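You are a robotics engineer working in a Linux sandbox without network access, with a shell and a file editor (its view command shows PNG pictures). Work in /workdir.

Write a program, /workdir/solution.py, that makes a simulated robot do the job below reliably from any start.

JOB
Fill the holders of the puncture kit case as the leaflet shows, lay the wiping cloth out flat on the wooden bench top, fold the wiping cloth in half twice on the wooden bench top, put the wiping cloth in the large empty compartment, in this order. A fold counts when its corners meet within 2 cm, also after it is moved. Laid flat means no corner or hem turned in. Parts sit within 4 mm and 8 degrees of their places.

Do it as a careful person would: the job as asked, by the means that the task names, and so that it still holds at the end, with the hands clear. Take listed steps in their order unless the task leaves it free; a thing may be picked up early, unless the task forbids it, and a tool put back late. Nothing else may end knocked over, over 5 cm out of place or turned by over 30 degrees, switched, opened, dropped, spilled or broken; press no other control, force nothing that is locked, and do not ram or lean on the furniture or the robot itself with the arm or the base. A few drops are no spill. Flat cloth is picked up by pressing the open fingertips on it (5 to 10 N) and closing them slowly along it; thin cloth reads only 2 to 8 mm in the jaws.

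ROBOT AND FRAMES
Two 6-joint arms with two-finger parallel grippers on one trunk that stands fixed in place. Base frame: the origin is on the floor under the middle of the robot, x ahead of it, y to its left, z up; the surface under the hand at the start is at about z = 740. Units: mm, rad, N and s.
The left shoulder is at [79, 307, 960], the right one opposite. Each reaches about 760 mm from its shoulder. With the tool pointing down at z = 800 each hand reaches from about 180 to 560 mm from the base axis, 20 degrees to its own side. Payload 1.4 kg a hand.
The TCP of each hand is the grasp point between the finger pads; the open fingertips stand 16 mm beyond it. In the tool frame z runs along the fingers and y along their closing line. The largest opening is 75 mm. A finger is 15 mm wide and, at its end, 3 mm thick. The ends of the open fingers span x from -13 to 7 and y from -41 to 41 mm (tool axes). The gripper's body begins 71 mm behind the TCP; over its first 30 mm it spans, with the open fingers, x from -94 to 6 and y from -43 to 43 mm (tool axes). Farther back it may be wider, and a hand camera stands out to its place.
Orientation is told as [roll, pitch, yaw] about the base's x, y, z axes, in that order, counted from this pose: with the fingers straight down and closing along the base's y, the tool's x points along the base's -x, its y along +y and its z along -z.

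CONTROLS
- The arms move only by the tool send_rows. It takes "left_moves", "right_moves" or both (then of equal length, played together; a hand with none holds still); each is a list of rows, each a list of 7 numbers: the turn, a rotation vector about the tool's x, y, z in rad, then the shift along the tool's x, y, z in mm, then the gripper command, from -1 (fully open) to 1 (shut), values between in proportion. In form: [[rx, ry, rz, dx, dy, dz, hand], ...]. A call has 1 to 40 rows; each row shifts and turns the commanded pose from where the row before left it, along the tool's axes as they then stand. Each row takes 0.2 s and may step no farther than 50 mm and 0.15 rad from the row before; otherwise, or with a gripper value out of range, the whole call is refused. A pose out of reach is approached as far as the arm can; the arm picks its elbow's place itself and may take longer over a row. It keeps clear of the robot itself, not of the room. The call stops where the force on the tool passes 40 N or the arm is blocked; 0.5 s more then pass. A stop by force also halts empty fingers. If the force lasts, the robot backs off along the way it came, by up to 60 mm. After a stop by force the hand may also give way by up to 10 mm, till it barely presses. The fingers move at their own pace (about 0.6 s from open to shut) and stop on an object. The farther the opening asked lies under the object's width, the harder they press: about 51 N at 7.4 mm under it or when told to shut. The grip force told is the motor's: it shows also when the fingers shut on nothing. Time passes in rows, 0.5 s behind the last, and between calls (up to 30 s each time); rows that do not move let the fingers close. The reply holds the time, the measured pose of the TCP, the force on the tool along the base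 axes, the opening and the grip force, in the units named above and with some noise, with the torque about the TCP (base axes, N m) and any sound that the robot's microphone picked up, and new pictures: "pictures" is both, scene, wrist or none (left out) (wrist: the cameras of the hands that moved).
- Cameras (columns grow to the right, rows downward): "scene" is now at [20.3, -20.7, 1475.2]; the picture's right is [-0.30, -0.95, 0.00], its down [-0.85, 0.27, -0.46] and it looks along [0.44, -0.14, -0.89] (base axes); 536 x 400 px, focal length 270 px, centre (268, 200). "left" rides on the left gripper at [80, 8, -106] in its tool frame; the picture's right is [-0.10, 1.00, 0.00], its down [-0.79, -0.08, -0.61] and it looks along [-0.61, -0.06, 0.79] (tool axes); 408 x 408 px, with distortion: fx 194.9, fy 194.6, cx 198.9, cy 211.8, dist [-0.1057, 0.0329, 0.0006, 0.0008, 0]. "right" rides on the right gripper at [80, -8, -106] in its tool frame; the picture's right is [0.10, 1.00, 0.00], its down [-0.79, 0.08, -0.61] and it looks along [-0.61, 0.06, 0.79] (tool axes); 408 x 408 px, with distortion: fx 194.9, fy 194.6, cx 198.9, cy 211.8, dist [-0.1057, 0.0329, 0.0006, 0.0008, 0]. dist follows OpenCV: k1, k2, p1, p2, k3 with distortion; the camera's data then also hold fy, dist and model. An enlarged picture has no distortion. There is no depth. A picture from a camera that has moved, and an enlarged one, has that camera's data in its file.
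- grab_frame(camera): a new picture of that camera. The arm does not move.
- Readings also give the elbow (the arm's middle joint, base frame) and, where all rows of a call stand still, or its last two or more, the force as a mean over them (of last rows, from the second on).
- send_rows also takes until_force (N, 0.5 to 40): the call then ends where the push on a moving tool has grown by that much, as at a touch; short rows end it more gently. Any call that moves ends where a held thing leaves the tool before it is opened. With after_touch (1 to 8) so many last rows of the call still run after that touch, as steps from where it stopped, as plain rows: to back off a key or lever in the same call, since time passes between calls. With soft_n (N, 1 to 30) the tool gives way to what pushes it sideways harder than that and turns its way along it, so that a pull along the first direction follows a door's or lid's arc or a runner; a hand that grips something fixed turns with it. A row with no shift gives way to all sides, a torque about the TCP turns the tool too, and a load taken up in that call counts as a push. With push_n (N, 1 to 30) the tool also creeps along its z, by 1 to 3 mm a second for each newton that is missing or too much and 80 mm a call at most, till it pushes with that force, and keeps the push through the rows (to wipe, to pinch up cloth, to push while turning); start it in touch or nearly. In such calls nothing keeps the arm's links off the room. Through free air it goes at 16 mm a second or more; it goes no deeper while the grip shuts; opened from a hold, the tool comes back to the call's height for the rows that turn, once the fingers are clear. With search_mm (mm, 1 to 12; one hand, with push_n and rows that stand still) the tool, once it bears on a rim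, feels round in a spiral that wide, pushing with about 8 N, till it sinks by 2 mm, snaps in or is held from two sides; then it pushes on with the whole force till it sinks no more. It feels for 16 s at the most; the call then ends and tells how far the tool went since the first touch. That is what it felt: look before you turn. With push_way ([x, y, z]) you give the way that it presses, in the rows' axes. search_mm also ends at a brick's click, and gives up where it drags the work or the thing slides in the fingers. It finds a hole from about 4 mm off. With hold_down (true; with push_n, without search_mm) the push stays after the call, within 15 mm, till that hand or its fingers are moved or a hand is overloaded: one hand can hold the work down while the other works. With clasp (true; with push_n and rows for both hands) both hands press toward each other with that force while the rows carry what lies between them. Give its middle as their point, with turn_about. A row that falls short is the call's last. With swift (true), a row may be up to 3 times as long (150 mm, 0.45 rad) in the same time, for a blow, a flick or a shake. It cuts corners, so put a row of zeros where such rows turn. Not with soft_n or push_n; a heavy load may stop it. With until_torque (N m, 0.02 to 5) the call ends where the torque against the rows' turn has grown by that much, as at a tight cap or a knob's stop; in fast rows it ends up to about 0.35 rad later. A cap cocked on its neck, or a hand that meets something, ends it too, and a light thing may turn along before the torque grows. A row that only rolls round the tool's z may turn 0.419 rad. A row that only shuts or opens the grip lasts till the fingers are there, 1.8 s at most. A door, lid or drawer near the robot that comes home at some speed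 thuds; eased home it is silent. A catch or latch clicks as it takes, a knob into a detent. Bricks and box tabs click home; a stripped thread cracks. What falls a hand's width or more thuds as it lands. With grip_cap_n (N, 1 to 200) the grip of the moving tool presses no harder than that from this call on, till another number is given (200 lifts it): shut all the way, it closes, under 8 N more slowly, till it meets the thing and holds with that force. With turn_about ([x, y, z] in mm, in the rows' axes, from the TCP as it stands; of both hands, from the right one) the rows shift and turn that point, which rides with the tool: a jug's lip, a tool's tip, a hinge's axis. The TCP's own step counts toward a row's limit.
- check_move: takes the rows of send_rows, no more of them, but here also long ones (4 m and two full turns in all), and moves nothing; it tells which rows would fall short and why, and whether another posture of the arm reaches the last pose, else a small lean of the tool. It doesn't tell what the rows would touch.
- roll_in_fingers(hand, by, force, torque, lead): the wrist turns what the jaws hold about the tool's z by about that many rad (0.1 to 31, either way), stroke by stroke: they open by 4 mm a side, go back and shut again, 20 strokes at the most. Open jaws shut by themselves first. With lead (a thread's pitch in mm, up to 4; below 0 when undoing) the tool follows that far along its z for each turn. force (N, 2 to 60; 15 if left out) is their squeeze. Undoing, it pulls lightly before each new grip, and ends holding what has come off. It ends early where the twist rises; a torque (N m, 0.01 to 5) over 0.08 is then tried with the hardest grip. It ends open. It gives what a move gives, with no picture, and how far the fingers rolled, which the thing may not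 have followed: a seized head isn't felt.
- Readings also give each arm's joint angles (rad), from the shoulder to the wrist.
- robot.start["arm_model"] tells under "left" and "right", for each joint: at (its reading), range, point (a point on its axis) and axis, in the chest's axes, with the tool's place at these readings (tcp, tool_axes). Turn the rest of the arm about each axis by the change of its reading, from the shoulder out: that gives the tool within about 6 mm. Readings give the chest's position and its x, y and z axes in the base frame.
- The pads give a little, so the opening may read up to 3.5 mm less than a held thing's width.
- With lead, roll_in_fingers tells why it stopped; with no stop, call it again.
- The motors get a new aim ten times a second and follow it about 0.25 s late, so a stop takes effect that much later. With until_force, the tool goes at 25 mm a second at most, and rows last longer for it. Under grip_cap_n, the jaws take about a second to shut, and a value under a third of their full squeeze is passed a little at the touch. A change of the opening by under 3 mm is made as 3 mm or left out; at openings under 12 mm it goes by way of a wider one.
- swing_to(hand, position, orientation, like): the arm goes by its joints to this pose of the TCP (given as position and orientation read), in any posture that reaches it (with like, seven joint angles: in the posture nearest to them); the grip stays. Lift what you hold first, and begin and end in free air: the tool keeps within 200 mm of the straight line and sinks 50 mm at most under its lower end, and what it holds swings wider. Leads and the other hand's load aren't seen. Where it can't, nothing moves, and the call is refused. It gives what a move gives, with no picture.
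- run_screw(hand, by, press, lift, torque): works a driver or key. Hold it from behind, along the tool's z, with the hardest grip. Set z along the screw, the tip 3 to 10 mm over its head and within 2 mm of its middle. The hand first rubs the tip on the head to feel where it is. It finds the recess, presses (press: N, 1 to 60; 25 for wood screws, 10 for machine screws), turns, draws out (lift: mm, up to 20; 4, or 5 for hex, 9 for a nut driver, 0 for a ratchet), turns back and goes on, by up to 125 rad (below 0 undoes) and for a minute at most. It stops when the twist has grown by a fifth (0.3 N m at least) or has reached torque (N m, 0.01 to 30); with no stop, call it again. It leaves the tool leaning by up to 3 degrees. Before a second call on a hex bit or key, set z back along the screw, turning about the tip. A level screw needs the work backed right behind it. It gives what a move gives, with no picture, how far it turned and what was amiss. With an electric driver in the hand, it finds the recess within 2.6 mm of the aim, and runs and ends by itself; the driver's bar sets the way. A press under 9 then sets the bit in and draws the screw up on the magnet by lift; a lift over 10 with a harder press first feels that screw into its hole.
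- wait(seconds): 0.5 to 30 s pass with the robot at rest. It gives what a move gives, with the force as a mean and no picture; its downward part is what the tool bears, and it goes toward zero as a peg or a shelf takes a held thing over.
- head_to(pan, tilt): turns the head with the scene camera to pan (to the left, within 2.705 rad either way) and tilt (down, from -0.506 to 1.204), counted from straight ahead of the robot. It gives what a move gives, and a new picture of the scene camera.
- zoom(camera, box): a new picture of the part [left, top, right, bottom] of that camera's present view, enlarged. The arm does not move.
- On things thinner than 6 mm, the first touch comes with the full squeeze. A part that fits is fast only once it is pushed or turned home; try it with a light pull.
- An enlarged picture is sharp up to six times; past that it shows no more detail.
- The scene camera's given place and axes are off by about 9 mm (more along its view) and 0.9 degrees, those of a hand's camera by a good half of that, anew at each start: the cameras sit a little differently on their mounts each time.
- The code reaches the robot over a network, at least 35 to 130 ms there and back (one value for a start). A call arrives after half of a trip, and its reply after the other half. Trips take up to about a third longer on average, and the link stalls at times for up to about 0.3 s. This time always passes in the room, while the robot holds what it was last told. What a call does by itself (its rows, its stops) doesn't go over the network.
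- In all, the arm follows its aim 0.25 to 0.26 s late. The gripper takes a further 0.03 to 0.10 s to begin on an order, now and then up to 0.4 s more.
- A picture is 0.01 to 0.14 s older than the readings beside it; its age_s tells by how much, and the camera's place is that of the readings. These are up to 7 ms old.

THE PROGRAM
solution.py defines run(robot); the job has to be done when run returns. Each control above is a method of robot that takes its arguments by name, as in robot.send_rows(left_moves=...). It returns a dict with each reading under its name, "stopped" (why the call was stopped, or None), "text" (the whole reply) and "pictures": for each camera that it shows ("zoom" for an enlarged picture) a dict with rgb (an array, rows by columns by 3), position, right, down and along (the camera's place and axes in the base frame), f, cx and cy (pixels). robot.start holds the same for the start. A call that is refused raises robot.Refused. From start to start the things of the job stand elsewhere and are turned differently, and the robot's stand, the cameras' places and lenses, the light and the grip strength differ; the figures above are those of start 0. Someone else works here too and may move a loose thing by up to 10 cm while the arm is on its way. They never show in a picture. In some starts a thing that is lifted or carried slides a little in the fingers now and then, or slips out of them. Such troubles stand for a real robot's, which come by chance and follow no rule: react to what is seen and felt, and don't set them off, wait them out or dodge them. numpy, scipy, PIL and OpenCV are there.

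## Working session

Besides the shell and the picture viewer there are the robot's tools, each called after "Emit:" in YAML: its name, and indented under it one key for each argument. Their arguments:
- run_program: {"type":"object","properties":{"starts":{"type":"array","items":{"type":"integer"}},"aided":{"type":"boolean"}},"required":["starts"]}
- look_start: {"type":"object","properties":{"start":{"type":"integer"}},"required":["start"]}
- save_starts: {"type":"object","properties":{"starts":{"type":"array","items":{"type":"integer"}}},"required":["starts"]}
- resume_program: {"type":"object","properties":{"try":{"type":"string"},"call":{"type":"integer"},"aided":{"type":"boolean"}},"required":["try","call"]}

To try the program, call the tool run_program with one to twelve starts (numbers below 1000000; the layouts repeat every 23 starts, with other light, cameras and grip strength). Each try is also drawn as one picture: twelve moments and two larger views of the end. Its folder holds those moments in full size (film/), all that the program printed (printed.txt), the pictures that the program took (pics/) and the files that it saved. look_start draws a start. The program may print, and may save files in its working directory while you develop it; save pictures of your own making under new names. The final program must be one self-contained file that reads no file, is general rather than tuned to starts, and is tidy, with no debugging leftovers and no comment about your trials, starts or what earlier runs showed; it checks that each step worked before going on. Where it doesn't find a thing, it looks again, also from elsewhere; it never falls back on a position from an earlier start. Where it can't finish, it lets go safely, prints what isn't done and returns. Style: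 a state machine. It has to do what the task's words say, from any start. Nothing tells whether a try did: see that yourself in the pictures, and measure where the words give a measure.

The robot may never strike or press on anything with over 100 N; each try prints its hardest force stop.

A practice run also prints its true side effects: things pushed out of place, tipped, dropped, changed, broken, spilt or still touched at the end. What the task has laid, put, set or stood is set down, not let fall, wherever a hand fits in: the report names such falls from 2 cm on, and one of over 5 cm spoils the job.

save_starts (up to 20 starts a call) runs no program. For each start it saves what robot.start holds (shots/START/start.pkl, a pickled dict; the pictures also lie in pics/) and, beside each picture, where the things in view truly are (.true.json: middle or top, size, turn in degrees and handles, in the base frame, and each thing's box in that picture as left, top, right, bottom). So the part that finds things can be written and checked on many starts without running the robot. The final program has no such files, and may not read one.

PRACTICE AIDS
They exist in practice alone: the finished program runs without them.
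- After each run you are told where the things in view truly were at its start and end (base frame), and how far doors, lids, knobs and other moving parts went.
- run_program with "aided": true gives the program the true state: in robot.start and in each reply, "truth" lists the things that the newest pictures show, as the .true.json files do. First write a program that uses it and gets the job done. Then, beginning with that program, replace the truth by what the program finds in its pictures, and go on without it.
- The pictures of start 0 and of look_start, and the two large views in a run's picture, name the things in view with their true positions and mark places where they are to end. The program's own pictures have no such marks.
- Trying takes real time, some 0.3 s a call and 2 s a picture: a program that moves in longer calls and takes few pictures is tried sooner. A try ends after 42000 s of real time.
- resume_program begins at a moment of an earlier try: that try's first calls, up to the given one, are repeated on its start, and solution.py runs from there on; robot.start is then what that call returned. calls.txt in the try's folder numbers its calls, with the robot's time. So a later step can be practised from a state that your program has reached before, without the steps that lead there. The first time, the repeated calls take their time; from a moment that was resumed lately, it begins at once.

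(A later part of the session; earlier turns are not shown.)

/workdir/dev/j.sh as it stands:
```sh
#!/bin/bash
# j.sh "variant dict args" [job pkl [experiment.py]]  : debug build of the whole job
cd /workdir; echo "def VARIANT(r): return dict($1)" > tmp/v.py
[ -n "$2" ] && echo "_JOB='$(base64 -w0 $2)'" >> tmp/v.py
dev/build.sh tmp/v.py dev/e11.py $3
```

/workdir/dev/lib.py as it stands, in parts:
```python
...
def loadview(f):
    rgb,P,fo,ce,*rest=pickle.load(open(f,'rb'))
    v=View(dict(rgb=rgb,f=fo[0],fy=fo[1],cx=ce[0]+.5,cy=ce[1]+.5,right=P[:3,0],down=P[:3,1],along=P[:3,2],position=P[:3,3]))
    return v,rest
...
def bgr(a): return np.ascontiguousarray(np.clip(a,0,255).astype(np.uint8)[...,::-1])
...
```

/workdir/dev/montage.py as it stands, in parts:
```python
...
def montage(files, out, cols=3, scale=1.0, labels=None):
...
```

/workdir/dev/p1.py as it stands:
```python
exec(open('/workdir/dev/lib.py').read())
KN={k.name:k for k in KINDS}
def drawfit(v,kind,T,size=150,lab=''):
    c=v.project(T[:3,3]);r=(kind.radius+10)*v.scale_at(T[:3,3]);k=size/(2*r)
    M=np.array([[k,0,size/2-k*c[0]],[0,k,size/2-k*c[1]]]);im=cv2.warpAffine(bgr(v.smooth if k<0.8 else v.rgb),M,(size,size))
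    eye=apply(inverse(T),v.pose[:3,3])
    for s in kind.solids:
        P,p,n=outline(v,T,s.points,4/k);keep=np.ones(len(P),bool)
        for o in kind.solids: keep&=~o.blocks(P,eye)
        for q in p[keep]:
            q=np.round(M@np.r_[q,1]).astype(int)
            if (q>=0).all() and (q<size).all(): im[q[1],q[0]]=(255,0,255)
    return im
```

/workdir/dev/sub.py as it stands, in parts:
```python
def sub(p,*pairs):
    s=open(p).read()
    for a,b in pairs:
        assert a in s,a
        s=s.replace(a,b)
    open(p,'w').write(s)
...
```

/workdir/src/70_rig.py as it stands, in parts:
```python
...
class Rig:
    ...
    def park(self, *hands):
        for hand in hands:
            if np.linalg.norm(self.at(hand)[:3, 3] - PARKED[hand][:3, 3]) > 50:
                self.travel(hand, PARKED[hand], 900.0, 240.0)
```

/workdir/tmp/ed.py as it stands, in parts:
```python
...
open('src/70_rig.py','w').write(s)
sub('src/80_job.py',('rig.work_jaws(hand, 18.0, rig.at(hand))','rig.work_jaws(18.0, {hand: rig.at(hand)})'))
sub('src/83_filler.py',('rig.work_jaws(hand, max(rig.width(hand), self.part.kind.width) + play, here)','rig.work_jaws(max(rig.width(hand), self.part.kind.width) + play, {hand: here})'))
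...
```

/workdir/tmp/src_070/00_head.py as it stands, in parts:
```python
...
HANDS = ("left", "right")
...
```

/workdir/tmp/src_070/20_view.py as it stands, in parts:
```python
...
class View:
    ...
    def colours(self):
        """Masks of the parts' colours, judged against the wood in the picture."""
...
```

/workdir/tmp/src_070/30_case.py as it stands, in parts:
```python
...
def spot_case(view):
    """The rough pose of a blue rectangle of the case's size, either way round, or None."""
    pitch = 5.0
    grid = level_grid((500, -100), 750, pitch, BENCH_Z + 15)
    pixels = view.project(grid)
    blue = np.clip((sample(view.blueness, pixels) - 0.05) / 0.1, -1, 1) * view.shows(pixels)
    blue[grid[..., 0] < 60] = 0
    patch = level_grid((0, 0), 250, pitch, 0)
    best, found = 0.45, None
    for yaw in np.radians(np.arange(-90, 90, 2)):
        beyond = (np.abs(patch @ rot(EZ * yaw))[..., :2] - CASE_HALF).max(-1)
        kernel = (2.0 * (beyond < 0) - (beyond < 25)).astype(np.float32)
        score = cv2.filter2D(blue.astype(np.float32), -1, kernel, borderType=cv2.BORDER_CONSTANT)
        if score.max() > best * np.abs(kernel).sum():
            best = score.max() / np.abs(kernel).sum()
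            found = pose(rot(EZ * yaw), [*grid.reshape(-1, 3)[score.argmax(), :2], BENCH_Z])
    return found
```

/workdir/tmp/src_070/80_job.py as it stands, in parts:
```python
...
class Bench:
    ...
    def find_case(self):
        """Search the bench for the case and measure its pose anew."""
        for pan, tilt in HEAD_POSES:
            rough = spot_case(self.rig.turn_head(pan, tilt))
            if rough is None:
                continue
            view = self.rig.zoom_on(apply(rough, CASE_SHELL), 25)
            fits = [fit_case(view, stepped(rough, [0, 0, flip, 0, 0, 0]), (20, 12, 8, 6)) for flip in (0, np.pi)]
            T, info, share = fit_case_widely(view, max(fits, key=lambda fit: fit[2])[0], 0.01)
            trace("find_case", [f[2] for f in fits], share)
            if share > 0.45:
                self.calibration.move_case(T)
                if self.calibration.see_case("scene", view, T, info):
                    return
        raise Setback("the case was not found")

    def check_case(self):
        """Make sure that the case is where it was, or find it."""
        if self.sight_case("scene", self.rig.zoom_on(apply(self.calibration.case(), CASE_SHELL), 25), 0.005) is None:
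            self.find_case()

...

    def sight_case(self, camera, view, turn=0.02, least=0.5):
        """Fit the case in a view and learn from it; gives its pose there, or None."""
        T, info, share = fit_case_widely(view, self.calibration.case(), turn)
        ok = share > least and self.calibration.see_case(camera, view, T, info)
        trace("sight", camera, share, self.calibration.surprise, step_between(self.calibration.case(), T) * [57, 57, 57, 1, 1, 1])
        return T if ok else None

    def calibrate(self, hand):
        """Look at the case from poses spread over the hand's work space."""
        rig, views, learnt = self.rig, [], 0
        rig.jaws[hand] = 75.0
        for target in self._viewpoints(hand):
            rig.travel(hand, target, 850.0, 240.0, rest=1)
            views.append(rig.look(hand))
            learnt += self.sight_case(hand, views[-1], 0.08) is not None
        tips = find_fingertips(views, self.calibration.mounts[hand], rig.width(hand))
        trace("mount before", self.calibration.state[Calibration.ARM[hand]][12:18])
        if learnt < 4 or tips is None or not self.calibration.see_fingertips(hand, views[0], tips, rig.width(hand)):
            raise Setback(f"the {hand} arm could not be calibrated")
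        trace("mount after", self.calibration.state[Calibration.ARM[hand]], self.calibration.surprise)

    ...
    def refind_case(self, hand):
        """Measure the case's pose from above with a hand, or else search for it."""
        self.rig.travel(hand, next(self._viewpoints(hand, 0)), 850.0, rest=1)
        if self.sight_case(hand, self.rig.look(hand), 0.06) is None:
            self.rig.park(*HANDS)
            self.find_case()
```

```bash
cd /workdir && sed -n '/^Edges/,$p' src/20_view.py; cat dev/sub.py; cat src/83_filler.py
```

```text
def sub(p,*pairs):
    s=open(p).read()
    for a,b in pairs:
        assert a in s,a
        s=s.replace(a,b)
    open(p,'w').write(s)
def between(p,a,b,new):
    s=open(p).read();i=s.index(a);j=s.index(b,i) if b else len(s)
    open(p,'w').write(s[:i]+new+s[j:])


class Filler:
    """Finds the parts and seats them in their holders."""
    SQUEEZE, LOOSE, PRESS = 25.0, 12.0, 2.8

    def __init__(self, rig, bench):
        self.rig, self.bench, self.layout = rig, bench, Layout(rig.calibration)
        self.seated = set()  # of (kind, number of the holder)
        self.attempts = Counter()
        self.doubted = []  # parts that were seen but could not be picked
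        self.holder = self.part = self.grasp = None

    # Looking

    def survey(self):
        """Measure the case, the parts, the board and the cloth with the scene camera."""
        rig, layout = self.rig, self.layout
        rig.park(*HANDS)
        self.bench.check_case()
        covered = spot_cloth(rig.turn_head(*HEAD_POSES[0]))
        layout.cloth = np.zeros((0, 3)) if covered is None else covered
        case = layout.case()[:3, 3]
        views = [rig.zoom_on([370, case[1] + aside, BENCH_Z], 215) for aside in (330, 20)] + [self.bench.view_holders()]
        layout.parts = self._parts_in(views)
        loose = [part.place for part in layout.parts if outside(layout.case(), CASE_HALF, part.place) > 0]
        near = np.mean(loose or [[320, case[1] + 280, 0]], 0) if layout.board is None else layout.board[:3, 3]
        board = spot_board(views[0], near)
        if board is not None:
            moved = layout.board is None or np.linalg.norm(board[:3, 3] - near) > 6
            layout.board = board
            if moved:
                layout.parts = self._parts_in(views)
        if layout.board is None:
            raise Setback("the parts board was not found")
        seen = self._see_case(views[2], layout.case())
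        self.seated = {holder for holder in self.seated if self._sits(views[2], seen, holder, 4.2) is True}
        trace("survey", [(p.kind.name[-3:], int(p.place[0]), int(p.place[1]), round(p.score, 2)) for p in layout.parts], board is None)

    def _parts_in(self, views, known=()):
        parts = []
        for kind in KINDS:
            own = [part for part in known if part.kind is kind]
            for part in sorted((p for view in views for p in self.layout.find(view, kind)), key=lambda p: -p.score):
                if all(np.linalg.norm(apply(p.pose, p.kind.cloud) - part.place, axis=1).min() > 0.35 * kind.width
                       for p in own + parts):
                    own.append(part)
            parts += sorted(own, key=lambda p: self._doubts(p) - p.score)[:len(kind.seats)]
        return parts

    def _doubts(self, part):
        return sum(p.kind is part.kind and np.linalg.norm(p.place - part.place) < 15 for p in self.doubted)

    def _part_in(self, holder):
        seat = self.layout.seat(*holder)[:3, 3]
        return next((p for p in self.layout.parts if p.kind is holder[0] and np.linalg.norm(p.place - seat) < 16), None)

    def _sits(self, view, case, holder, limit):
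        """Whether a part appears level and within so many mm of its seat; None if it cannot be made out."""
        kind, number = holder
        seat = case @ kind.seats[number]
        found = self.layout.find(view, kind, seat)
        trace_fit("check", view, kind, found[0].pose if found else seat)
        if not found:
            trace("CHECK", kind.name, limit, "unseen", true_part(kind, number))
            return None
        T = found[0].pose
        moves = apply(turned_about(seat, -kind.turn_onto(T, seat), seat[:3, 3]), kind.corners) - apply(seat, kind.corners)
        sight = unit(seat[:3, 3] - view.pose[:3, 3])
        shift, sway = (np.linalg.norm(np.cross(m, sight), axis=-1).max() for m in (T[:3, 3] - seat[:3, 3], moves))
        trace("CHECK", kind.name, limit, found[0].score, shift, sway, true_part(kind, number))
        return bool(max(shift, sway * (2.2 if kind is LEVER and self.attempts[holder] < 3 else 1)) < limit)

    def _other_views(self):
        """Views of what the deck hides from the scene camera, and of the rest of the bench."""
        rig, y = self.rig, self.layout.board[1, 3]
        for aside in (70, -70, 210, -210):
            hand = "left" if y + aside > -30 else "right"
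            rig.park(other(hand))
            rig.jaws[hand] = 75.0
            rig.travel(hand, tool_pose([275, y + aside, 850], 0.0, -0.35), rest=1)
            yield rig.look(hand)
        rig.park(*HANDS)
        for pan, tilt in HEAD_POSES:
            wide = rig.turn_head(pan, tilt)
            for corner in product((0, 0.275, 0.55), (0.1, 0.35)):
                yield rig.zoom("scene", np.r_[corner, np.add(corner, 0.45)] * np.tile(wide.size, 2))

    def choose(self):
        """Take on the next empty holder and a part for it; False if all are filled."""
        empty = [(kind, k) for kind in KINDS for k in range(len(kind.seats)) if (kind, k) not in self.seated]
        if not empty:
            return False
        kind, views = empty[0][0], self._other_views()
        for looks, view in enumerate(chain([None], views)):
            if view is not None:
                self.layout.parts = self._parts_in([view], self.layout.parts)
            placed = [self._part_in(holder) for holder in self.seated]
            free = [part for part in self.layout.parts if part.kind is kind and part not in placed]
            sure = [part for part in free if part.score > kind.doubtful and not self._doubts(part)]
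            if sure and (looks >= 2 or self.seated or len(self.layout.parts) == len(empty)) or free and looks >= 4:
                break
        if not free:
            raise Setback(f"no {kind.name} was found")
        pairs = product([holder for holder in empty if holder[0] is kind], sure or free)
        self.holder, self.part = min(pairs, key=lambda pair: self._awkwardness(*pair) + 4 * self._doubts(pair[1]))
        return True

    def _awkwardness(self, holder, part):
        if self._part_in(holder):
            return -1 if self._part_in(holder) is part else 9
        return np.linalg.norm(part.kind.turn_onto(part.pose, self.layout.seat(*holder)))

    def _planner(self):
        return Planner(self.rig, self.layout, self.part, self.layout.seat(*self.holder), self.holds())

    def _in_sight(self, hand, T):
        """A pose of a hand, moved ahead until the deck is out of its camera's way."""
        for _ in range(2):
            T = self.rig.leaned(hand, self.rig.off_deck(hand, shifted(T, EX * max(190 - apply(T, CAMERA)[0], 0))), 0.05)
        return T

    def _look_at_part(self, hand, T):
        """Measure the part anew from about this pose of a hand."""
        rig, part = self.rig, self.part
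        T = self._in_sight(hand, T)
        while hand_clearance(T, 75.0, self.layout.clutter()) < 10:
            T = self._in_sight(hand, rig.raised(hand, T, T[2, 3] + 5))
        rig.park(other(hand))
        rig.jaws[hand] = 75.0
        rig.travel(hand, T, 835.0, rest=1)
        view = rig.zoom_on(apply(part.pose, part.kind.corners), 28, hand)
        found = self.layout.find(view, part.kind, part.pose)
        trace_fit("look", view, part.kind, found[0].pose if found else part.pose)
        least = part.kind.doubtful - 0.08 * (self._doubts(part) - 1)
        if not found or found[0].score < least or np.linalg.norm(found[0].place - part.place) > 20:
            raise Setback(f"the {part.kind.name} is not where it was seen")
        trace("look", part.kind.name, found[0].score, found[0].place - part.place, part.kind.turn_onto(found[0].pose, part.pose), np.linalg.norm(part.kind.lean(found[0].pose)))
        part.pose = found[0].pose
        return unit(part.place - view.pose[:3, 3])

    def _look_from_aside(self):
        """A lever shows only from the side which end is its tip."""
        part = self.part
        for _ in range(2):
            options = []
            for hand, yaw, tilt in product(HANDS, np.radians(np.arange(0, 360, 20)), (0.15, 0.3, 0.45, 0.6)):
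                T = self._in_sight(hand, tool_pose(part.place, yaw, tilt) @ pose(UPRIGHT, [-12, 0, -65]))
                profile = abs(unit(part.place - apply(T, CAMERA)) @ part.pose[:3, 1])
                options.append((tilt - 4 * min(profile, 0.6) + 10 * max(0.25 - self.rig.margin(hand, T, 10), 0), hand, T))
            if abs(self._look_at_part(*min(options, key=by_first)[1:]) @ part.pose[:3, 1]) > 0.35:
                return

    # Picking

    def pick(self):
        """Grip the chosen part, lift it and see how it is held."""
        rig, part, grasp = self.rig, self.part, None
        self.doubted.append(copy(part))
        if part.kind is LEVER:
            self._look_from_aside()
        for _ in range(4):
            before, grasp = grasp, self._best_grasp(grasp)
            if before and before.hand == grasp.hand and self._change(before, grasp) < 1:
                break
            self._look_at_part(grasp.hand, shifted(grasp.tool, EZ * 35))
        hand, tool, width = grasp.hand, grasp.tool, np.ptp(apply(grasp.hold, part.kind.corners)[:, 1])
        trace("GRASP", part.kind.name, hand, grasp.cost, "yaw", heading(-tool[:3, 0]), "tilt", -tool[2, 0], "sway", tool[2, 1])
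        rig.jaws[hand] = width + np.clip(hand_clearance(tool, width, self.layout.clutter(part)), 7, 14)
        rig.go({hand: [rig.raised(hand, tool, rig.at(hand)[2, 3])]}, 80, rest=1)
        rig.go({hand: [rig.above(hand, tool, 25)]}, 80, rest=1)
        rig.ease(hand, shifted(tool, EZ * 5), 2.0, 12.0)
        rig.ease(hand, tool, 0.7, 3.0)
        rig.set_jaws(hand, 0.0, loaded=True, grip_cap_n=self.SQUEEZE)
        hold = inverse(rig.at(hand)) @ tool @ grasp.hold
        hold[1, 3] = 0
        if abs(hold[2, 1]) < 0.1:
            hold = turned_about(hold, turn_between(hold[:3, 1], EY * np.sign(hold[1, 1])), hold[:3, 3])
        self.grasp = grasp._replace(hold=hold)
        trace("gripped", rig.width(hand), width, rig.at(hand)[:3, 3] - tool[:3, 3])
        if not min(width, part.kind.width) - 6 < rig.width(hand) < width + 3.5:
            raise Setback(f"the {part.kind.name} was not gripped")
        self.doubted.pop()
        lifted = rig.above(hand, tool, 25)
        rig.go({hand: [lifted]}, 70)
        if apply(lifted, CAMERA)[0] < 185:
            self._carry(self._in_sight(hand, shifted(lifted, EZ * 25)), 0)

    @staticmethod
    def _change(before, grasp):
        return np.linalg.norm(step_between(before.tool, grasp.tool) / ([0.45] * 3 + [20] * 3))

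    def _best_grasp(self, before):
        """The best grasp, with a liking for the one chosen before."""
        grasps = self._planner().first_grasps()
        if not grasps:
            raise Setback(f"there is no way to grip the {self.part.kind.name}")
        if before:
            grasps.sort(key=lambda g: g.cost + 0.5 * min(self._change(before, g) + 2 * (g.hand != before.hand), 2))
        return grasps[0]

    def holds(self):
        return self.grasp is not None and self.rig.width(self.grasp.hand) > 6

    def _see_hold(self, margin=20):
        """Measure how the part sits in the fingers; gives the view."""
        rig, kind, (_, hand, _, hold) = self.rig, self.part.kind, self.grasp
        if not self.holds():
            raise Setback(f"the {kind.name} slipped from the fingers")
        tool = rig.at(hand)
        view = rig.zoom_on(apply(tool @ hold, kind.corners), margin, hand)
        to_part = np.kron(np.eye(2), hold[:3, :3].T)
        info = to_part @ spread_info([0.012, 0.012, 0.02], [1.2, 0.6, 0.8]) @ to_part.T
        fits = [fit_part(view, kind, tool @ hold, info, CLOSE[1:]), (tool @ hold, kind.doubtful + 0.05)]
        for turn, along, out in product((0, -0.35, 0.35), (0, -9, 9), (0, 7)):
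            slid = tool @ shifted(turned_about(hold, EY * turn, TIPS), [along, 0, out])
            T, score = fit_part(view, kind, slid, info / 60, CLOSE)
            fits.append((T, score - 0.12))
            if fits[0][1] > kind.doubtful + 0.12:
                break
        T, score = max(fits, key=itemgetter(1))
        trace("hold", score, fits[0][1], (inverse(tool) @ T)[:3, 3] - hold[:3, 3], np.linalg.norm(kind.turn_onto(T, tool @ hold)) * 57, rig.width(hand))
        trace_fit("hold", view, kind, T)
        self.grasp = self.grasp._replace(hold=inverse(tool) @ T)
        return view

    # Placing

    def _carry(self, tool, rise):
        """Bring the part so many mm over a pose of the hand, no higher than what lies on the way demands."""
        rig, (_, hand, _, hold) = self.rig, self.grasp
        target = rig.above(hand, tool, rise)
        things = np.r_[self.layout.clutter(self.part), self.layout.walls()]
        tree, load, start = cKDTree(things), apply(hold, self.part.kind.cloud), rig.at(hand)
        for height in np.arange(BENCH_Z + 50, BENCH_Z + 140, 10):
            ends = [rig.raised(hand, T, height) for T in (start, target)]
            path = ends[:1] + rig.route(hand, ends[1], 0.0, ends[0])
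            passed = [stepped(a, step_between(a, b) * share) for a, b in zip(path, path[1:]) for share in np.arange(8) / 7]
            if all(min(hand_clearance(T, rig.width(hand), things), tree.query(apply(T, load))[0].min()) > 12 for T in passed):
                break
        rig.go({hand: path + [target]}, 120, rest=1)

    def place(self):
        """Seat the held part, or else set it down where it can be gripped better."""
        self._see_hold()
        planner = self._planner()
        seating = planner.seating(self.grasp)
        ways = planner.detours([self.grasp._replace(cost=0)]) if seating.cost > 3 else []
        trace("PLACE", seating.cost, ways and ways[0][0])
        if ways and ways[0][0] < 1.5 * seating.cost:
            self._carry(ways[0][2].tool, 25)
            self._set_down(ways[0][2].tool)
        elif np.isfinite(seating.cost):
            self._carry(seating.tool, 30)
            self._seat(seating.tool)
        else:
            raise Setback(f"the {self.part.kind.name} cannot be placed as it is held")

    def _set_down(self, tool):
        hand = self.grasp.hand
        self.rig.move({hand: [shifted(tool, EZ * 5), pressing(hand, tool, 2.0)]}, 40, loaded=True)
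        self._release(12.0)

    def _release(self, play):
        rig, hand = self.rig, self.grasp.hand
        here = rig.at(hand)
        rig.move({hand: [here]}, 40, loaded=True)
        rig.work_jaws(max(rig.width(hand), self.part.kind.width) + play, {hand: here})
        self.grasp = None
        rig.move({hand: [rig.above(hand, here, rise) for rise in (15, 35)]}, 70, rest=1)

    def put_back(self):
        """Set down whatever part is held, where it was taken."""
        if self.holds():
            if np.linalg.norm(self.rig.at(self.grasp.hand)[:2, 3] - self.grasp.tool[:2, 3]) > 10:
                self._carry(self.grasp.tool, 25)
            self._set_down(self.grasp.tool)
        elif self.grasp is not None:
            self._release(12.0)

    def _without_parts(self, view):
        view = copy(view)
        view.clear = view.clear.copy()
        view.hide([apply(part.pose, part.kind.corners) for part in self.layout.parts], 2)
        return view

    def _see_case(self, view, guess):
        """The case's pose in a close view."""
        view = self._without_parts(view)
        T, _, share = fit_case_widely(view, guess, 0.015, 0.6)
        trace("case", share, step_between(guess, T) * [57, 57, 57, 1, 1, 1], level=2)
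        trace_case(view, T)
        return T if share > 0.3 else guess

    def _aim(self, case):
        """The case's pose as the hand's camera shows it, and the pose of the hand that seats the part."""
        view, (kind, number) = self._see_hold(45), self.holder
        tool = self.rig.at(self.grasp.hand)
        T = self.part.pose = tool @ self.grasp.hold
        case = self._see_case(view, case)
        seat = case @ kind.seats[number]
        axis = 2 if kind.is_round else 0
        return case, shifted(turned_about(tool, turn_between(T[:3, axis], seat[:3, axis]), T[:3, 3]), seat[:3, 3] - T[:3, 3])

    def _seat(self, target):
        rig, hand, (kind, number) = self.rig, self.grasp.hand, self.holder
        known = self.layout.case()
        self.part.pose = rig.at(hand) @ self.grasp.hold
        view = self._without_parts(rig.look(hand))
        case = self.bench.sight_case(hand, view, least=0.35)
        if case is None:
            rig.calibration.move_case(known)
            case = self.bench.sight_case(hand, view, 0.06)
        if case is None or np.linalg.norm((case @ inverse(known) @ target - target)[:3, 3]) > 25:
            raise Setback("the case is not where it was seen")
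        target = case @ inverse(known) @ target
        for vigour in (2.4, 3.2):
            rig.move({hand: [shifted(target, EZ * 13)]}, 60, rest=1)
            case, target = self._aim(case)
            entry = shifted(target, -2 * (kind is CARTRIDGE) * case[:3, 0])  # a round end finds its own way in
            rig.ease(hand, shifted(entry, EZ * 3), 0.5, 2.0)
            trace_seat(self, "over", case, target)
            rig.move({hand: [pressing(hand, entry, self.PRESS)]}, 30, rest=1, loaded=True)
            trace("SEAT", kind.name, int(vigour), rig.at(hand)[:3, 3] - target[:3, 3])
            trace_seat(self, "pressed", case, target)
            self._jiggle(hand, entry, vigour, -case[:3, 0])
            trace("SEARCHED", rig.at(hand)[:3, 3] - target[:3, 3])
            trace_seat(self, "stirred", case, target)
            off = rig.at(hand)[:3, 3] - target[:3, 3]
            if off[2] < 2.5 and np.linalg.norm(off[:2]) < 3.8:
                break
        self._release(6.0)
        rig.calibration.unsettle_case()
        self.attempts[self.holder] += 1
        self.part.pose = case @ kind.seats[number]
        view = self._look_back(hand, target)
        limit = min(3.1 + 0.4 * self.attempts[self.holder], 4.2)
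        if off[2] > 5.5 or self._sits(view, self._see_case(view, case), self.holder, limit) is False:
            raise Setback(f"the {kind.name} does not sit in its holder")
        self.seated.add(self.holder)

    def _jiggle(self, hand, tool, force, rearward):
        """Press the part down and work it to and fro, so that it slips off a holder's wall into its seat."""
        across = level(heading(tool[:3, 1]))
        along = np.cross(EZ, across) * np.sign(np.cross(EZ, across) @ rearward)
        path = []
        for step in range(1, 37):
            swell = force * min(0.6 + step / 40, 1, (36 - step) / 6)
            aside = swell * (along * np.sin(step * np.pi / 8) + 0.4 * across * np.sin(step * 1.3))
            turn = 0.015 * swell * (EZ * np.sin(step) + across * np.sin(step * 1.7))
            T = turned_about(pressing(hand, tool, self.PRESS, aside), turn, apply(tool, TIPS))
            path.append(self.rig.off_deck(hand, T, self.rig.width(hand), 5))
        squeeze = self.LOOSE if self.part.kind is LEVER else self.SQUEEZE  # a lever has to pivot in the fingers
        self.rig.move({hand: path}, 60, rest=1, loaded=True, grip_cap_n=squeeze)

    def _look_back(self, hand, tool):
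        """A view of the part that was let go at this pose of the hand."""
        rig = self.rig
        above = rig.raised(hand, tool, tool[2, 3] + 50 + 15 * (self.part.kind is GLUE))
        ahead = self._in_sight(hand, shifted(above, unit(above[:3, 0] * [-1, -1, 0]) * 35))
        rig.go({hand: [ahead if rig.margin(hand, ahead) > 0.05 else self._in_sight(hand, above)]})
        rig.set_jaws(hand, 75.0, 2)
        return rig.zoom_on(apply(self.part.pose, self.part.kind.corners), 45, hand)
```

```bash
cd /workdir && grep -n "class Edges" -A48 src/20_view.py; grep -n "def agreement" -A12 src/20_view.py; cat src/55_layout.py
```

```text
138:class Edges:
139-    """Model points with the places across their edges at which a view shows them."""
140-
141-    def __init__(self, view, points, normals, seen, weights):
142-        keep = weights > 0
143-        self.view, self.sought = view, len(points)
144-        self.points, self.normals = points[keep], normals[keep]
145-        self.seen, self.weights = seen[keep], weights[keep]
146-
147-    def errors(self, T):
148-        return ((self.view.project(apply(T, self.points)) - self.seen) * self.normals).sum(1)
149-
150-
151-def solve_pose(T, edges, prior, prior_info, tolerance, swelling=False):
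152-    """Robust least squares for a pose; gives it with the information that the edges hold.
153-
154-    With swelling, an outline that appears thicker or thinner all round does not count against a pose.
155-    """
156-    def errors(at):
157-        return np.concatenate([e.errors(at) for e in edges])
158-
159-    weights = np.concatenate([e.weights for e in edges])
160-    nudges = np.diag([1e-4] * 3 + [1e-2] * 3)
161-    for limit in (2.0 * tolerance, 1.4 * tolerance, tolerance):
162-        error = errors(T)
163-        slope = np.stack([(errors(stepped(T, n)) - error) / n.sum() for n in nudges], 1)
164-        trust = weights / (1 + (error / limit) ** 2) ** 2 / max(tolerance, 1.0) ** 2
165-        slope -= swelling * (trust @ slope) / (trust.sum() + 1)
166-        weighted = slope.T * trust
167-        info = weighted @ slope
168-        pull = weighted @ error + prior_info @ step_between(prior, T)
169-        T = stepped(T, -np.linalg.solve(info + prior_info, pull))
170-    return T, info
171-
172-
173-def agreement(T, edges, tolerance, swelling=0.0):
174-    """How many of the model's points lie on an edge, and how many were sought."""
175-    errors = np.concatenate([e.errors(T) for e in edges])
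176-    if len(errors):
177-        errors -= np.clip(np.median(errors), -swelling, swelling)
178-    return (np.abs(errors) < tolerance).sum(), sum(e.sought for e in edges)
179-
180-
181-def spread_info(turn, shift):
182-    return np.diag(1.0 / np.r_[np.broadcast_to(turn, 3), np.broadcast_to(shift, 3)] ** 2)
183-
184-
185-def level_grid(centre, half, pitch, z):
186-    """A square of points at height z: rows run along x, columns along y."""
173:def agreement(T, edges, tolerance, swelling=0.0):
174-    """How many of the model's points lie on an edge, and how many were sought."""
175-    errors = np.concatenate([e.errors(T) for e in edges])
176-    if len(errors):
177-        errors -= np.clip(np.median(errors), -swelling, swelling)
178-    return (np.abs(errors) < tolerance).sum(), sum(e.sought for e in edges)
179-
180-
181-def spread_info(turn, shift):
182-    return np.diag(1.0 / np.r_[np.broadcast_to(turn, 3), np.broadcast_to(shift, 3)] ** 2)
183-
184-
185-def level_grid(centre, half, pitch, z):


# ----------------------------------------------------------------------------- what lies where

class Part:
    def __init__(self, kind, T, score=1.0):
        self.kind, self.pose, self.score = kind, T, score

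    @property
    def place(self):
        return self.pose[:3, 3]


class Layout:
    """The things on the bench, as far as they have been seen."""

    def __init__(self, calibration):
        self.case = calibration.case
        self.board, self.parts, self.cloth = None, [], np.zeros((0, 3))

    def ground(self, points):
        """The height of the bench, the board or the case's floor under points."""
        heights = BENCH_Z + CASE_FLOOR * (outside(self.case(), CASE_HALF, points) < 0)
        if self.board is None:
            return heights
        return np.where(outside(self.board, BOARD_HALF, points) < 0, BOARD_TOP, heights)

    def on_pegs(self, points):
        """Whether any point is on the pegs between which the board holds cartridges."""
        return cKDTree(apply(self.board, BOARD_PEGS)[:, :2]).query(points[:, :2])[0].min() < 5

    def walls(self):
        return apply(self.case(), CASE_TOPS)

    def clutter(self, but=None):
        """Points on the loose things."""
        return np.concatenate([self.cloth[::4] + EZ * 12] + [apply(p.pose, p.kind.cloud) for p in self.parts if p is not but])

    def is_flat_under(self, kind, T):
        if self.board is None or cKDTree(self.walls()[:, :2]).query(apply(T, kind.cloud)[:, :2])[0].min() < 5:
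            return False
        return self.ground(T[:3, 3] + circle(12, 0, 8)).min() >= self.ground(apply(T, kind.cloud)).max()

    def find(self, view, kind, expected=None):
        """The parts of a kind that a view shows, the clearest first; or only the one near an expected pose."""
        found = []
        for pixel in blobs(view, kind, BENCH_Z + 18):
            spot = view.on_level(pixel, BENCH_Z + 18)
            if 140 < spot[0] < 720 and (expected is None or np.linalg.norm(spot - expected[:3, 3]) < 35):
                fits = [part for T in guesses(view, kind, pixel, self.ground(spot)) for part in self._fit(view, kind, T)]
                found += sorted(fits, key=lambda part: part.score)[-1:]
        if expected is not None:
            found += self._fit(view, kind, expected, 0.07)
        trace("fits", kind.name, np.array([p.score for p in found]), level=2)
        found = sorted((part for part in found if part.score > 0.42), key=lambda part: -part.score)
        return [part for k, part in enumerate(found)
                if all(np.linalg.norm(part.place - p.place) > 0.9 * kind.width for p in found[:k])]

    def _fit(self, view, kind, T, favour=0.0):
        """Fits from a guess; the farther one leans, the less it is believed."""
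        slant, rolls = 0.08 if kind is CARTRIDGE else 0.03, (0,)
        if not self.is_flat_under(kind, T):
            slant, rolls = 0.45, (0,) if kind.is_round or favour else (0, -0.6, 0.6)
        info, reaches = resting_info(T, slant, 5 + 10 * slant), CLOSE if favour else WIDE
        fits = [fit_part(view, kind, T @ pose(rot(EX * roll), 0), info, reaches) for roll in rolls]
        return [Part(kind, S, score * (1 + favour - 0.1 * np.linalg.norm(kind.lean(S)))) for S, score in fits]

    def seat(self, kind, number):
        return self.case() @ kind.seats[number]
```

```bash
cd /workdir && python3 - <<'E'
exec(open('dev/sub.py').read())
sub('src/80_job.py',
("if share > 0.45:","if share > 0.3:"),
("turn=0.02, least=0.5):","turn=0.02, least=0.26):"),
("self.sight_case(hand, views[-1], 0.08) is","self.sight_case(hand, views[-1], 0.08, 0.5) is"),
("""            self.rig.park(*HANDS)
            self.find_case()
""","""            self.rig.park(*HANDS)
            self.check_case()
"""))
sub('src/83_filler.py',("self.bench.sight_case(hand, view, 0.06)","self.bench.sight_case(hand, view, 0.06, 0.5)"))
sub('src/30_case.py',("best, found = 0.45, None","best, found = 0.3, None"))
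E
dev/j.sh "tries=10,pics=1" && echo built; grep -n "GLUE\|doubtful" src/40_parts.py | head -20; grep "SETBACK\|look\|survey\|fits" runs/067_start14/printed.txt | tail -40 | head -24 | cut -c1-220
```

```text
built
44:    A fit that scores under `doubtful` is not believed.
47:    def __init__(self, name, solids, stances, holders, grips, sink, doubtful=0.45, is_round=True):
50:        self.doubtful = doubtful
90:             doubtful=0.68, is_round=False)
100:GLUE = Kind("glue bottle",
104:KINDS = (LEVER, CARTRIDGE, TIN, KEY, GLUE)  # in the leaflet's order
  ~[661 1118s] fits gas cartridge [0.67 0.61]
  ~[661 1118s] fits gas cartridge [0.62 0.66]
  ~[661 1118s] fits patch tin [0.37]
  ~[661 1118s] fits patch tin [0.84]
  ~[661 1118s] fits patch tin [0.86]
  ~[661 1118s] fits spoke key [0.37 0.18]
  ~[661 1118s] fits spoke key [0.68 0.29 0.49]
  ~[661 1118s] fits spoke key [0.22 0.77 0.32 0.5 ]
  ~[661 1118s] fits glue bottle [0.26 0.69]
  ~[661 1118s] fits glue bottle []
  ~[661 1118s] fits glue bottle []
  ~[661 1118s] fits gas cartridge [0.62 0.66]
  ~[661 1118s] fits spoke key [0.77 0.84]
  ~[661 1118s] fits tyre lever [0.99 1.06]
  ~[661 1118s] fits gas cartridge [0.66 0.69]
  ~[661 1118s] fits tyre lever [0.98 1.05]
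  ~[661 1118s] fits patch tin [0.86 0.92]
[661 1118s] survey [('ver', 388, -46, 0.99), ('ver', 396, -91, 0.98), ('dge', 401, -137, 0.67), ('dge', 412, -182, 0.66), ('tin', 297, -71, 0.86), ('key', 310, -138, 0.77), ('tle', 318, 275, 0.69)] False
  ~[663 1130s] fits tyre lever [0.31 0.26 0.36 0.46 0.55 0.64]
  ~[663 1130s] fits gas cartridge []
  ~[663 1130s] fits patch tin []
  ~[663 1130s] fits spoke key [0.24 0.48]
  ~[663 1130s] fits glue bottle [0.49]
  ~[665 1134s] fits tyre lever [0.5]
```

```bash
cd /workdir && grep -n "SETBACK\|GRASP\|] look\|gripped" runs/067_start14/printed.txt | tail -32 | head -14 | cut -c1-200; ls runs/067_start14/*look.pkl | tail -14 | head -3; cat dev/fits.py; sed -n 96,235p src/40_parts.py
```

```text
402:[208 307s] look gas cartridge 0.62 [-1.13  0.41  0.86] [-0.   -0.01  0.  ] 0.01
403:[208 307s] GRASP gas cartridge right 3.16 yaw -0.07 tilt 0.48 sway -0.0
421:[217 318s] gripped 20.9 22.2 [-0.05 -0.54  2.98]
428:[221 324s] SETBACK a move was stopped: stopped in row 10 (right hand): the held thing left the tool; the commanded pose is now the measured one
459:[233 347s] look gas cartridge 0.75 [-6.85  1.39  8.28] [-0.01 -0.02 -0.  ] 0.35
460:[233 347s] GRASP gas cartridge right 2.57 yaw -0.4 tilt 0.2 sway -0.0
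501:[254 371s] gripped 20.8 22.2 [-0.66  1.45  0.64]
618:[311 455s] look gas cartridge 0.79 [ 2.22  2.78 -2.75] [-0. -0.  0.] 0.0
619:[311 455s] GRASP gas cartridge left 4.25 yaw -0.19 tilt -0.0 sway 0.0
633:[318 465s] gripped 21.1 22.2 [-0.29  0.5  -0.85]
673:[336 496s] look gas cartridge 0.8 [-0.36  1.47  0.52] [-0.02  0.   -0.05] 0.02
674:[336 496s] GRASP gas cartridge right 1.1 yaw 1.57 tilt -0.0 sway 0.0
690:[344 506s] gripped 21.1 22.2 [ 0.36  0.42 -0.97]
767:[379 560s] look patch tin 0.97 [ 1.91  0.75 -1.86] [-0.  0.  0.] 0.0
runs/067_start14/0421_look.pkl
runs/067_start14/0467_look.pkl
runs/067_start14/0484_look.pkl
# fits.py size cols files...
exec(open('/workdir/dev/p1.py').read())
size,cols=int(sys.argv[1]),int(sys.argv[2]);ims=[];L=[]
for f in sys.argv[3:]:
    v,r=loadview(f);v.clear=r[0].astype(np.float32);im=bgr(v.rgb);T=r[-1]
    im[morph(r[0],cv2.MORPH_GRADIENT,1)]=(0,255,0)
    k=size/max(im.shape[:2]);im=cv2.resize(im,None,fx=k,fy=k,interpolation=cv2.INTER_AREA)
    E=part_edges(v,KN[r[1]],T,3) if len(r)==3 else [wall_edges(v,T,2)]
    for e in E:
        for p,er in zip(v.project(apply(T,e.points)),e.errors(T)):
            q=((p+.5)*k).astype(int);im[q[1],q[0]]=(255,0,255) if abs(er)<1.2 else (0,0,255)
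    ims.append(im);L.append(f.split('start')[1][:-4])
montage(ims,'/workdir/tmp/m.png',cols,1,L)
TIN = Kind("patch tin", [lathed("red", (3, 23), (10, 23), (11, 22)), lathed(None, (-11, 22.5), (3, 22.5))],
           [UPRIGHT], [(RING_X, RINGS[0][0])], [(0, 0, 0)], 1.0)
KEY = Kind("spoke key", [lathed("grey", (-8, 15.9), (8, 15.9))],
           [UPRIGHT, LYING], [(RING_X, RINGS[1][0])], [(0, 0, 0)], -0.5)
GLUE = Kind("glue bottle",
            [lathed("orange", (-19.5, 13.2), (2, 13.2)), lathed("orange", (14.4, 7.8), (26, 7.8)),
             lathed("pale", (-26, 12), (-25, 13), (-19.5, 13)), lathed("pale", (2, 13), (7.8, 13), (14.4, 6.6))],
            [UPRIGHT, LYING], [(RING_X, RINGS[2][0])], [(0, 0, -3)], 8.0)
KINDS = (LEVER, CARTRIDGE, TIN, KEY, GLUE)  # in the leaflet's order


def showing(view, kind, T):
    """The corners of what shows of each solid.

    The key's sides mirror the case, and a lever's are often lost in their own shade.
    """
    whole = {solid: solid.points for solid in kind.solids if solid.colour}
    if kind not in (LEVER, KEY):
        return whole
    tops = {solid: solid.top(T) for solid in kind.solids}
    if kind is KEY:
        around = view.project(T[:3, 3] + circle(25, 0))
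        return tops if (sample(view.blueness, around) > 0.08).mean() > 0.3 else whole
    body, top = (view.cover([apply(T, p) for p in shape.values()]) & (view.clear > 0) for shape in (whole, tops))
    if not top.any() or not (body & ~top).any():
        return whole
    return whole if np.median(view.light[body & ~top]) > 0.35 * np.median(view.light[top]) else tops


def patches(view, shapes, T, border=9.0):
    """Where each colour of a part appears, and the background around it."""
    eye = apply(inverse(T), view.pose[:3, 3])
    masks, taken = {}, view.clear == 0
    for solid in sorted(shapes, key=lambda s: abs(s.middle[2] - eye[2])):
        own = view.cover([apply(T, shapes[solid])])
        masks[solid.colour] = masks.get(solid.colour, False) | own & ~taken
        taken = taken | own
    return masks, view.cover([apply(T, p) for p in shapes.values()], int(border * view.scale_at(T[:3, 3]))) & ~taken


def likeness(view, kind, T):
    """How well the colours in a view agree with a part at a pose, from 0 to 1."""
    masks, around = patches(view, showing(view, kind, T), T)
    around &= ~view.cover([apply(T, solid.points) for solid in kind.solids])
    near = np.any([around, *masks.values()], 0)
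    overlaps = [(own & view.colours[c]).sum() / ((own | near & view.colours[c]).sum() + 30) 
                for c, own in masks.items()]
    return np.mean(overlaps) * min(2.5 * (view.colours["ground"][around].sum() + 1) / (around.sum() + 1), 1)


def part_edges(view, kind, T, reach):
    """The outlines of a part's colours, which are told from their surroundings as they now appear."""
    shapes = showing(view, kind, T)
    masks, around = patches(view, shapes, T)
    near = np.any([around, *masks.values()], 0)
    eye, offsets = apply(inverse(T), view.pose[:3, 3]), np.arange(-reach - 1, reach + 1.2, 0.5)
    belongs, edges = {}, []
    for colour, own in masks.items():
        inside, outside = (ndimage.gaussian_filter(
            np.bincount(view.shades[m], minlength=4096).reshape(16, 16, 16) / (m.sum() + 1), 0.5).ravel()
            for m in (own, near & ~own))
        odds = (inside / (inside + outside + 1e-5)).astype(np.float32)
        belongs[colour] = 0.7 * odds[view.shades] + np.float32(0.3) * view.colours[colour]
        if kind is KEY:  # bridge the slots in its rim
            belongs[colour] = cv2.morphologyEx(belongs[colour], cv2.MORPH_CLOSE, disc(int(2.8 * view.scale_at(T[:3, 3]))))
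    for solid in shapes:
        points, pixels, normals = outline(view, T, shapes[solid])
        keep = view.shows(pixels) & (sample(masks[solid.colour].astype(np.uint8), pixels + 2 * normals) == 0)
        for neighbour in kind.solids:
            keep &= ~neighbour.blocks(points, eye)
        keep &= (kind is not TIN) | (points[:, 2] > 7)  # its lid fades into its mirroring side
        points, pixels, normals = points[keep], pixels[keep], normals[keep]
        fall = sum(-np.sign(d) * profiles(belongs[solid.colour], pixels, normals, offsets + d) for d in (-4, -2, 2, 4))
        before, after = (profiles(view.smooth, pixels, normals, offsets + d) for d in (-1, 1))
        sharpness = np.linalg.norm(after - before, axis=-1) ** 0.3 * (1 - 0.004 * np.abs(offsets))
        found, height = peaks(np.clip(fall, 0, 1.2) * sharpness, offsets)
        edges.append(Edges(view, points, normals, pixels + normals * found[:, None], np.clip(height / 2 - 0.4, 0, 1)))
    return edges


def lid_ring(view, T, reach):
    """The white line that is printed round the tin's lid."""
    points, pixels, normals = outline(view, T, circle(18.0, 11, 64))
    points, pixels, normals = (a[view.shows(pixels)] for a in (points, pixels, normals))
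    offsets, gap = np.arange(-reach - 1, reach + 1.2, 0.5), 1.2 * view.scale_at(T[:3, 3]) + 1
    inner, line, outer = (profiles(view.smooth[..., 1], pixels, normals, offsets + d) for d in (-gap, 0, gap))
    found, height = peaks(line - (inner + outer) / 2 - np.abs(inner - outer) / 4, offsets)
    return [Edges(view, points, normals, pixels + normals * found[:, None], np.clip(height / 10 - 0.5, 0, 1))]


WIDE, CLOSE = (14, 9, 6, 4, 2.5, 1.5, 1.2), (7, 4, 3, 2, 1.2, 1)


def fit_part(view, kind, guess, prior_info, reaches=WIDE):
    """A part's pose in a view, and how well it fits, from 0 to 1. The reaches are in mm."""
    T, scale = guess, view.scale_at(guess[:3, 3])
    for reach in reaches:
        by_ring, reach = kind is TIN and reach < 7, max(reach * scale, 2.0)
        edges = lid_ring(view, T, reach) if by_ring else part_edges(view, kind, T, reach)
        T, _ = solve_pose(T, edges, guess, 12 * prior_info / max(reach / 3, 1) ** 2, reach / 3, not by_ring)
    good, sought = agreement(T, edges, max(0.45 * scale, 1.0), 0.4 * scale)
    return T, np.sqrt(good / max(sought, 20) * likeness(view, kind, T))


def resting_info(T, slant, height):
    """What is known of a part that rests on something: about its slant and its height."""
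    to_part = np.kron(np.eye(2), T[:3, :3].T)
    return to_part @ spread_info([slant, slant, 1.0], [30, 30, height]) @ to_part.T


def blobs(view, kind, z):
    """The middles, as pixels, of patches that have a kind's colour and could be of its size."""
    scale = view.scale_at(view.on_level(view.centre, z))
    coloured, width = view.colours[kind.colour] & (view.clear > 0), kind.width * scale
    found = []
    for closing, opening in ((width / 9, width / 7), (0, width / 3.5)):
        mask = morph(ndimage.binary_fill_holes(morph(coloured, cv2.MORPH_CLOSE, closing)), cv2.MORPH_OPEN, opening)
        for ring in cv2.findContours(mask.astype(np.uint8), cv2.RETR_EXTERNAL, cv2.CHAIN_APPROX_SIMPLE)[0]:
            middle, sides, _ = cv2.minAreaRect(view.on_level(ring[:, 0], z)[:, :2].astype(np.float32))
            new = all(np.linalg.norm(place[:2] - middle) > 7 for place in found)
            whole = (ring > 0).all() and (ring < view.size - 1).all()
            if new and whole and 0.3 * kind.width < min(sides) and 0.42 * kind.radius < max(sides) < 3.2 * kind.radius:
                found.append(at_height(middle, z))
    return [view.project(place) for place in found]


def guesses(view, kind, pixel, ground):
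    """The few resting poses that best explain a patch of a kind's colour."""
    poses = []
    for stance in kind.stances:
        tried = []
        for middle in [s.middle for s in kind.solids if s.colour == kind.colour] if kind.is_round else kind.grips[:1]:
            for yaw in np.radians([0] if kind.spins_freely(stance) else np.arange(0, 360, 10)):
                T = kind.resting(stance, yaw, EZ * ground)
                anchor = apply(T, middle)
                T = shifted(T, view.on_level(pixel, anchor[2]) - anchor)
                tried.append((likeness(view, kind, T), yaw, T))
        best = max(tried, key=by_first)
        poses += [best] + sorted((t for t in tried if np.cos(t[1] - best[1]) < 0), key=by_first)[-1:]
    return [T for score, _, T in poses if score > max(0.7 * max(poses, key=by_first)[0], 0.15)]
```

```bash
cd /workdir && python3 dev/fits.py 330 3 runs/067_start14/{0467,0484}_look.pkl $(ls runs/067_start14/*look.pkl | tail -1) 2>&1 | tail -3
```

```text
(no output)
```

View /workdir/tmp/m.png

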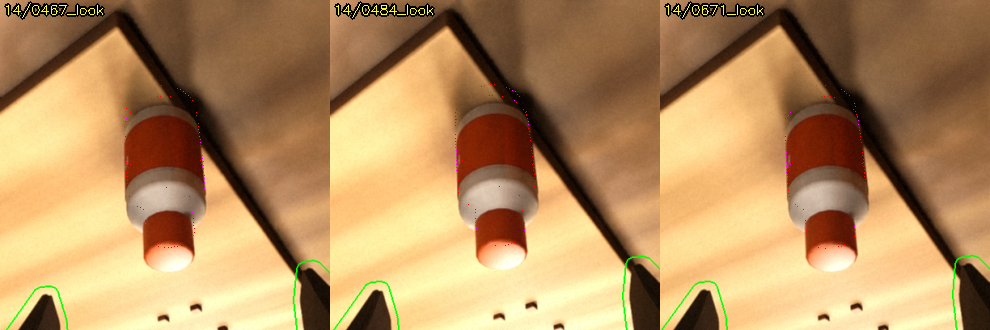

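```bash
cd /workdir && sed -n 1,100p src/20_view.py; cat > tmp/g.py <<'E'
exec(open('/workdir/dev/p1.py').read())
v,r=loadview('runs/067_start14/0467_look.pkl');v.clear=r[0].astype(np.float32)
ims=[bgr(v.rgb)]+[bgr(np.repeat(v.colours[c][...,None],3,2)*255.) for c in ('orange','pale','ground')]
montage([cv2.resize(i,(300,300)) for i in ims],'tmp/m.png',4,1,['','orange','pale','ground'])
s=v.rgb.shape[0]/330
for n,p in dict(label=(165,140),cap=(168,235),pale=(165,172),shoulder=(168,197),board=(80,200),bench=(270,120)).items(): print(n,v.smooth[int(p[1]*s),int(p[0]*s)])
E
python3 tmp/g.py
```

```text
# ----------------------------------------------------------------------------- pictures

class View:
    """A picture with its camera's lens and pose."""

    def __init__(self, picture):
        self.rgb = np.asarray(picture["rgb"], np.float32)
        self.focal = np.array([picture["f"], picture.get("fy", picture["f"])])
        self.centre = np.array([picture["cx"], picture["cy"]]) - 0.5
        self.dist = np.asarray(picture.get("dist", np.zeros(5)), float)
        u, _, vt = np.linalg.svd(np.c_[picture["right"], picture["down"], picture["along"]])
        self.told = pose(u @ vt, picture["position"])
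        self.pose = self.told
        self.size = np.array(self.rgb.shape[1::-1])
        self.clear = np.ones(self.rgb.shape[:2], np.float32)
        self.smooth = cv2.GaussianBlur(self.rgb, (0, 0), 0.8)

    def project(self, points):
        local = (points - self.pose[:3, 3]) @ self.pose[:3, :3]
        xy = np.clip(local[..., :2] / np.maximum(local[..., 2:], 1.0), -8, 8)
        if self.dist.any():
            k1, k2, p1, p2 = self.dist[:4]
            r2 = (xy ** 2).sum(-1, keepdims=True)
            skew = 2 * (xy @ [p2, p1])[..., None]
            xy = xy * (1 + k1 * r2 + k2 * r2 ** 2 + skew) + r2 * [p2, p1]
        return xy * self.focal + self.centre

    def on_level(self, pixels, z):
        """The points at height z that these pixels show."""
        xy = (np.asarray(pixels, float) - self.centre) / self.focal
        if self.dist.any():
            xy = cv2.undistortPoints(xy.reshape(-1, 1, 2), np.eye(3), self.dist).reshape(xy.shape)
        rays = xy @ self.pose[:3, :2].T + self.pose[:3, 2]
        return self.pose[:3, 3] + rays * (z - self.pose[2, 3]) / np.minimum(rays[..., 2:], -0.02)

    def scale_at(self, point):
        """Pixels per mm."""
        return self.focal[0] / max((point - self.pose[:3, 3]) @ self.pose[:3, 2], 50.0)

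    def shows(self, pixels, margin=3):
        inside = ((pixels > margin) & (pixels < self.size - 1 - margin)).all(-1)
        return inside & (sample(self.clear, pixels) > 0.99)

    def faces(self, points):
        return (points - self.pose[:3, 3]) @ self.pose[:3, 2] > 30

    def cover(self, solids, margin=0):
        """A mask of where convex solids appear."""
        mask = np.zeros(self.rgb.shape[:2], np.uint8)
        for solid in solids:
            hull = cv2.convexHull(np.round(self.project(solid)).astype(np.int32))
            cv2.fillConvexPoly(mask, hull, 1)
            if margin:
                cv2.polylines(mask, [hull], True, 1, 2 * margin + 1)
        return mask > 0

    def hide(self, solids, margin=3):
        self.clear[self.cover(solids, margin)] = 0

    @cached_property
    def blueness(self):
        return (self.smooth[..., 2] - self.smooth[..., 0]) / (self.smooth.sum(-1) + 45)

    @cached_property
    def light(self):
        return cv2.GaussianBlur(((self.rgb[..., 1:] / 255) ** 2.2).mean(-1), (0, 0), 0.8)

    @cached_property
    def shades(self):
        """Each pixel's cell in a 16 x 16 x 16 table of colours."""
        redness, warmth = np.arcsinh(4 * np.array(hues(self.smooth)))
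        cells = np.stack([6 + 4 * redness, 6 + 4 * warmth, np.sqrt(self.smooth.max(-1))], -1)
        return np.clip(cells, 0, 15).astype(int) @ [256, 16, 1]

    @cached_property
    def colours(self):
        """Masks of the parts' colours, judged against the wood in the picture."""
        red, green, blue = np.moveaxis(self.smooth, -1, 0)
        redness, warmth = hues(self.smooth)
        value, depth = self.smooth.max(-1), redness + warmth
        yellowness, orangeness = (2 * green - red - blue) / (green + 150), (red - blue) / (red + 150)
        wood = is_wood(self.smooth) & (self.clear > 0) & (value > 50)

        def of_wood(image, percent, usual):
            return np.percentile(image[wood], percent) if wood.mean() > 0.15 else usual

        yellow = (warmth > 0.9) | (yellowness > of_wood(yellowness, 80, 0.07) + 0.055)
        orange = (depth > 1.5) | (orangeness > of_wood(orangeness, 80, 0.2) + 0.07)
        black = (value < 0.6 * of_wood(value, 50, 130)) & (np.abs(depth + 0.08) < 0.35) & (redness > -0.25)
        pale = np.abs(depth + 0.08) < 0.08 + 0.45 * of_wood(depth, 30, 0.5)
        return {"yellow": yellow & (redness < 0.32 * warmth) & (redness > -0.2) & (warmth > 0.2),
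                "orange": orange & (redness > 0.32 * warmth) & (redness < 1.25 * warmth) & (value > 50),
                "green": (redness < -0.2) & (warmth > 0.1),
                "red": (redness > 0.3) & (redness > 0.15 + 1.2 * warmth) & (value > 25),
                "grey": black | pale,
                "pale": pale,
                "ground": (warmth > 0.1) & (redness < 0.1 + warmth) & (depth < 1.6) | (self.blueness > 0.1)}


label [106.68  27.08   2.42]
cap [130.53  36.86   8.17]
pale [122.89  93.42  71.56]
shoulder [208.28 185.88 165.57]
board [253.67 213.28 139.73]
bench [143.31 100.98  64.22]
```

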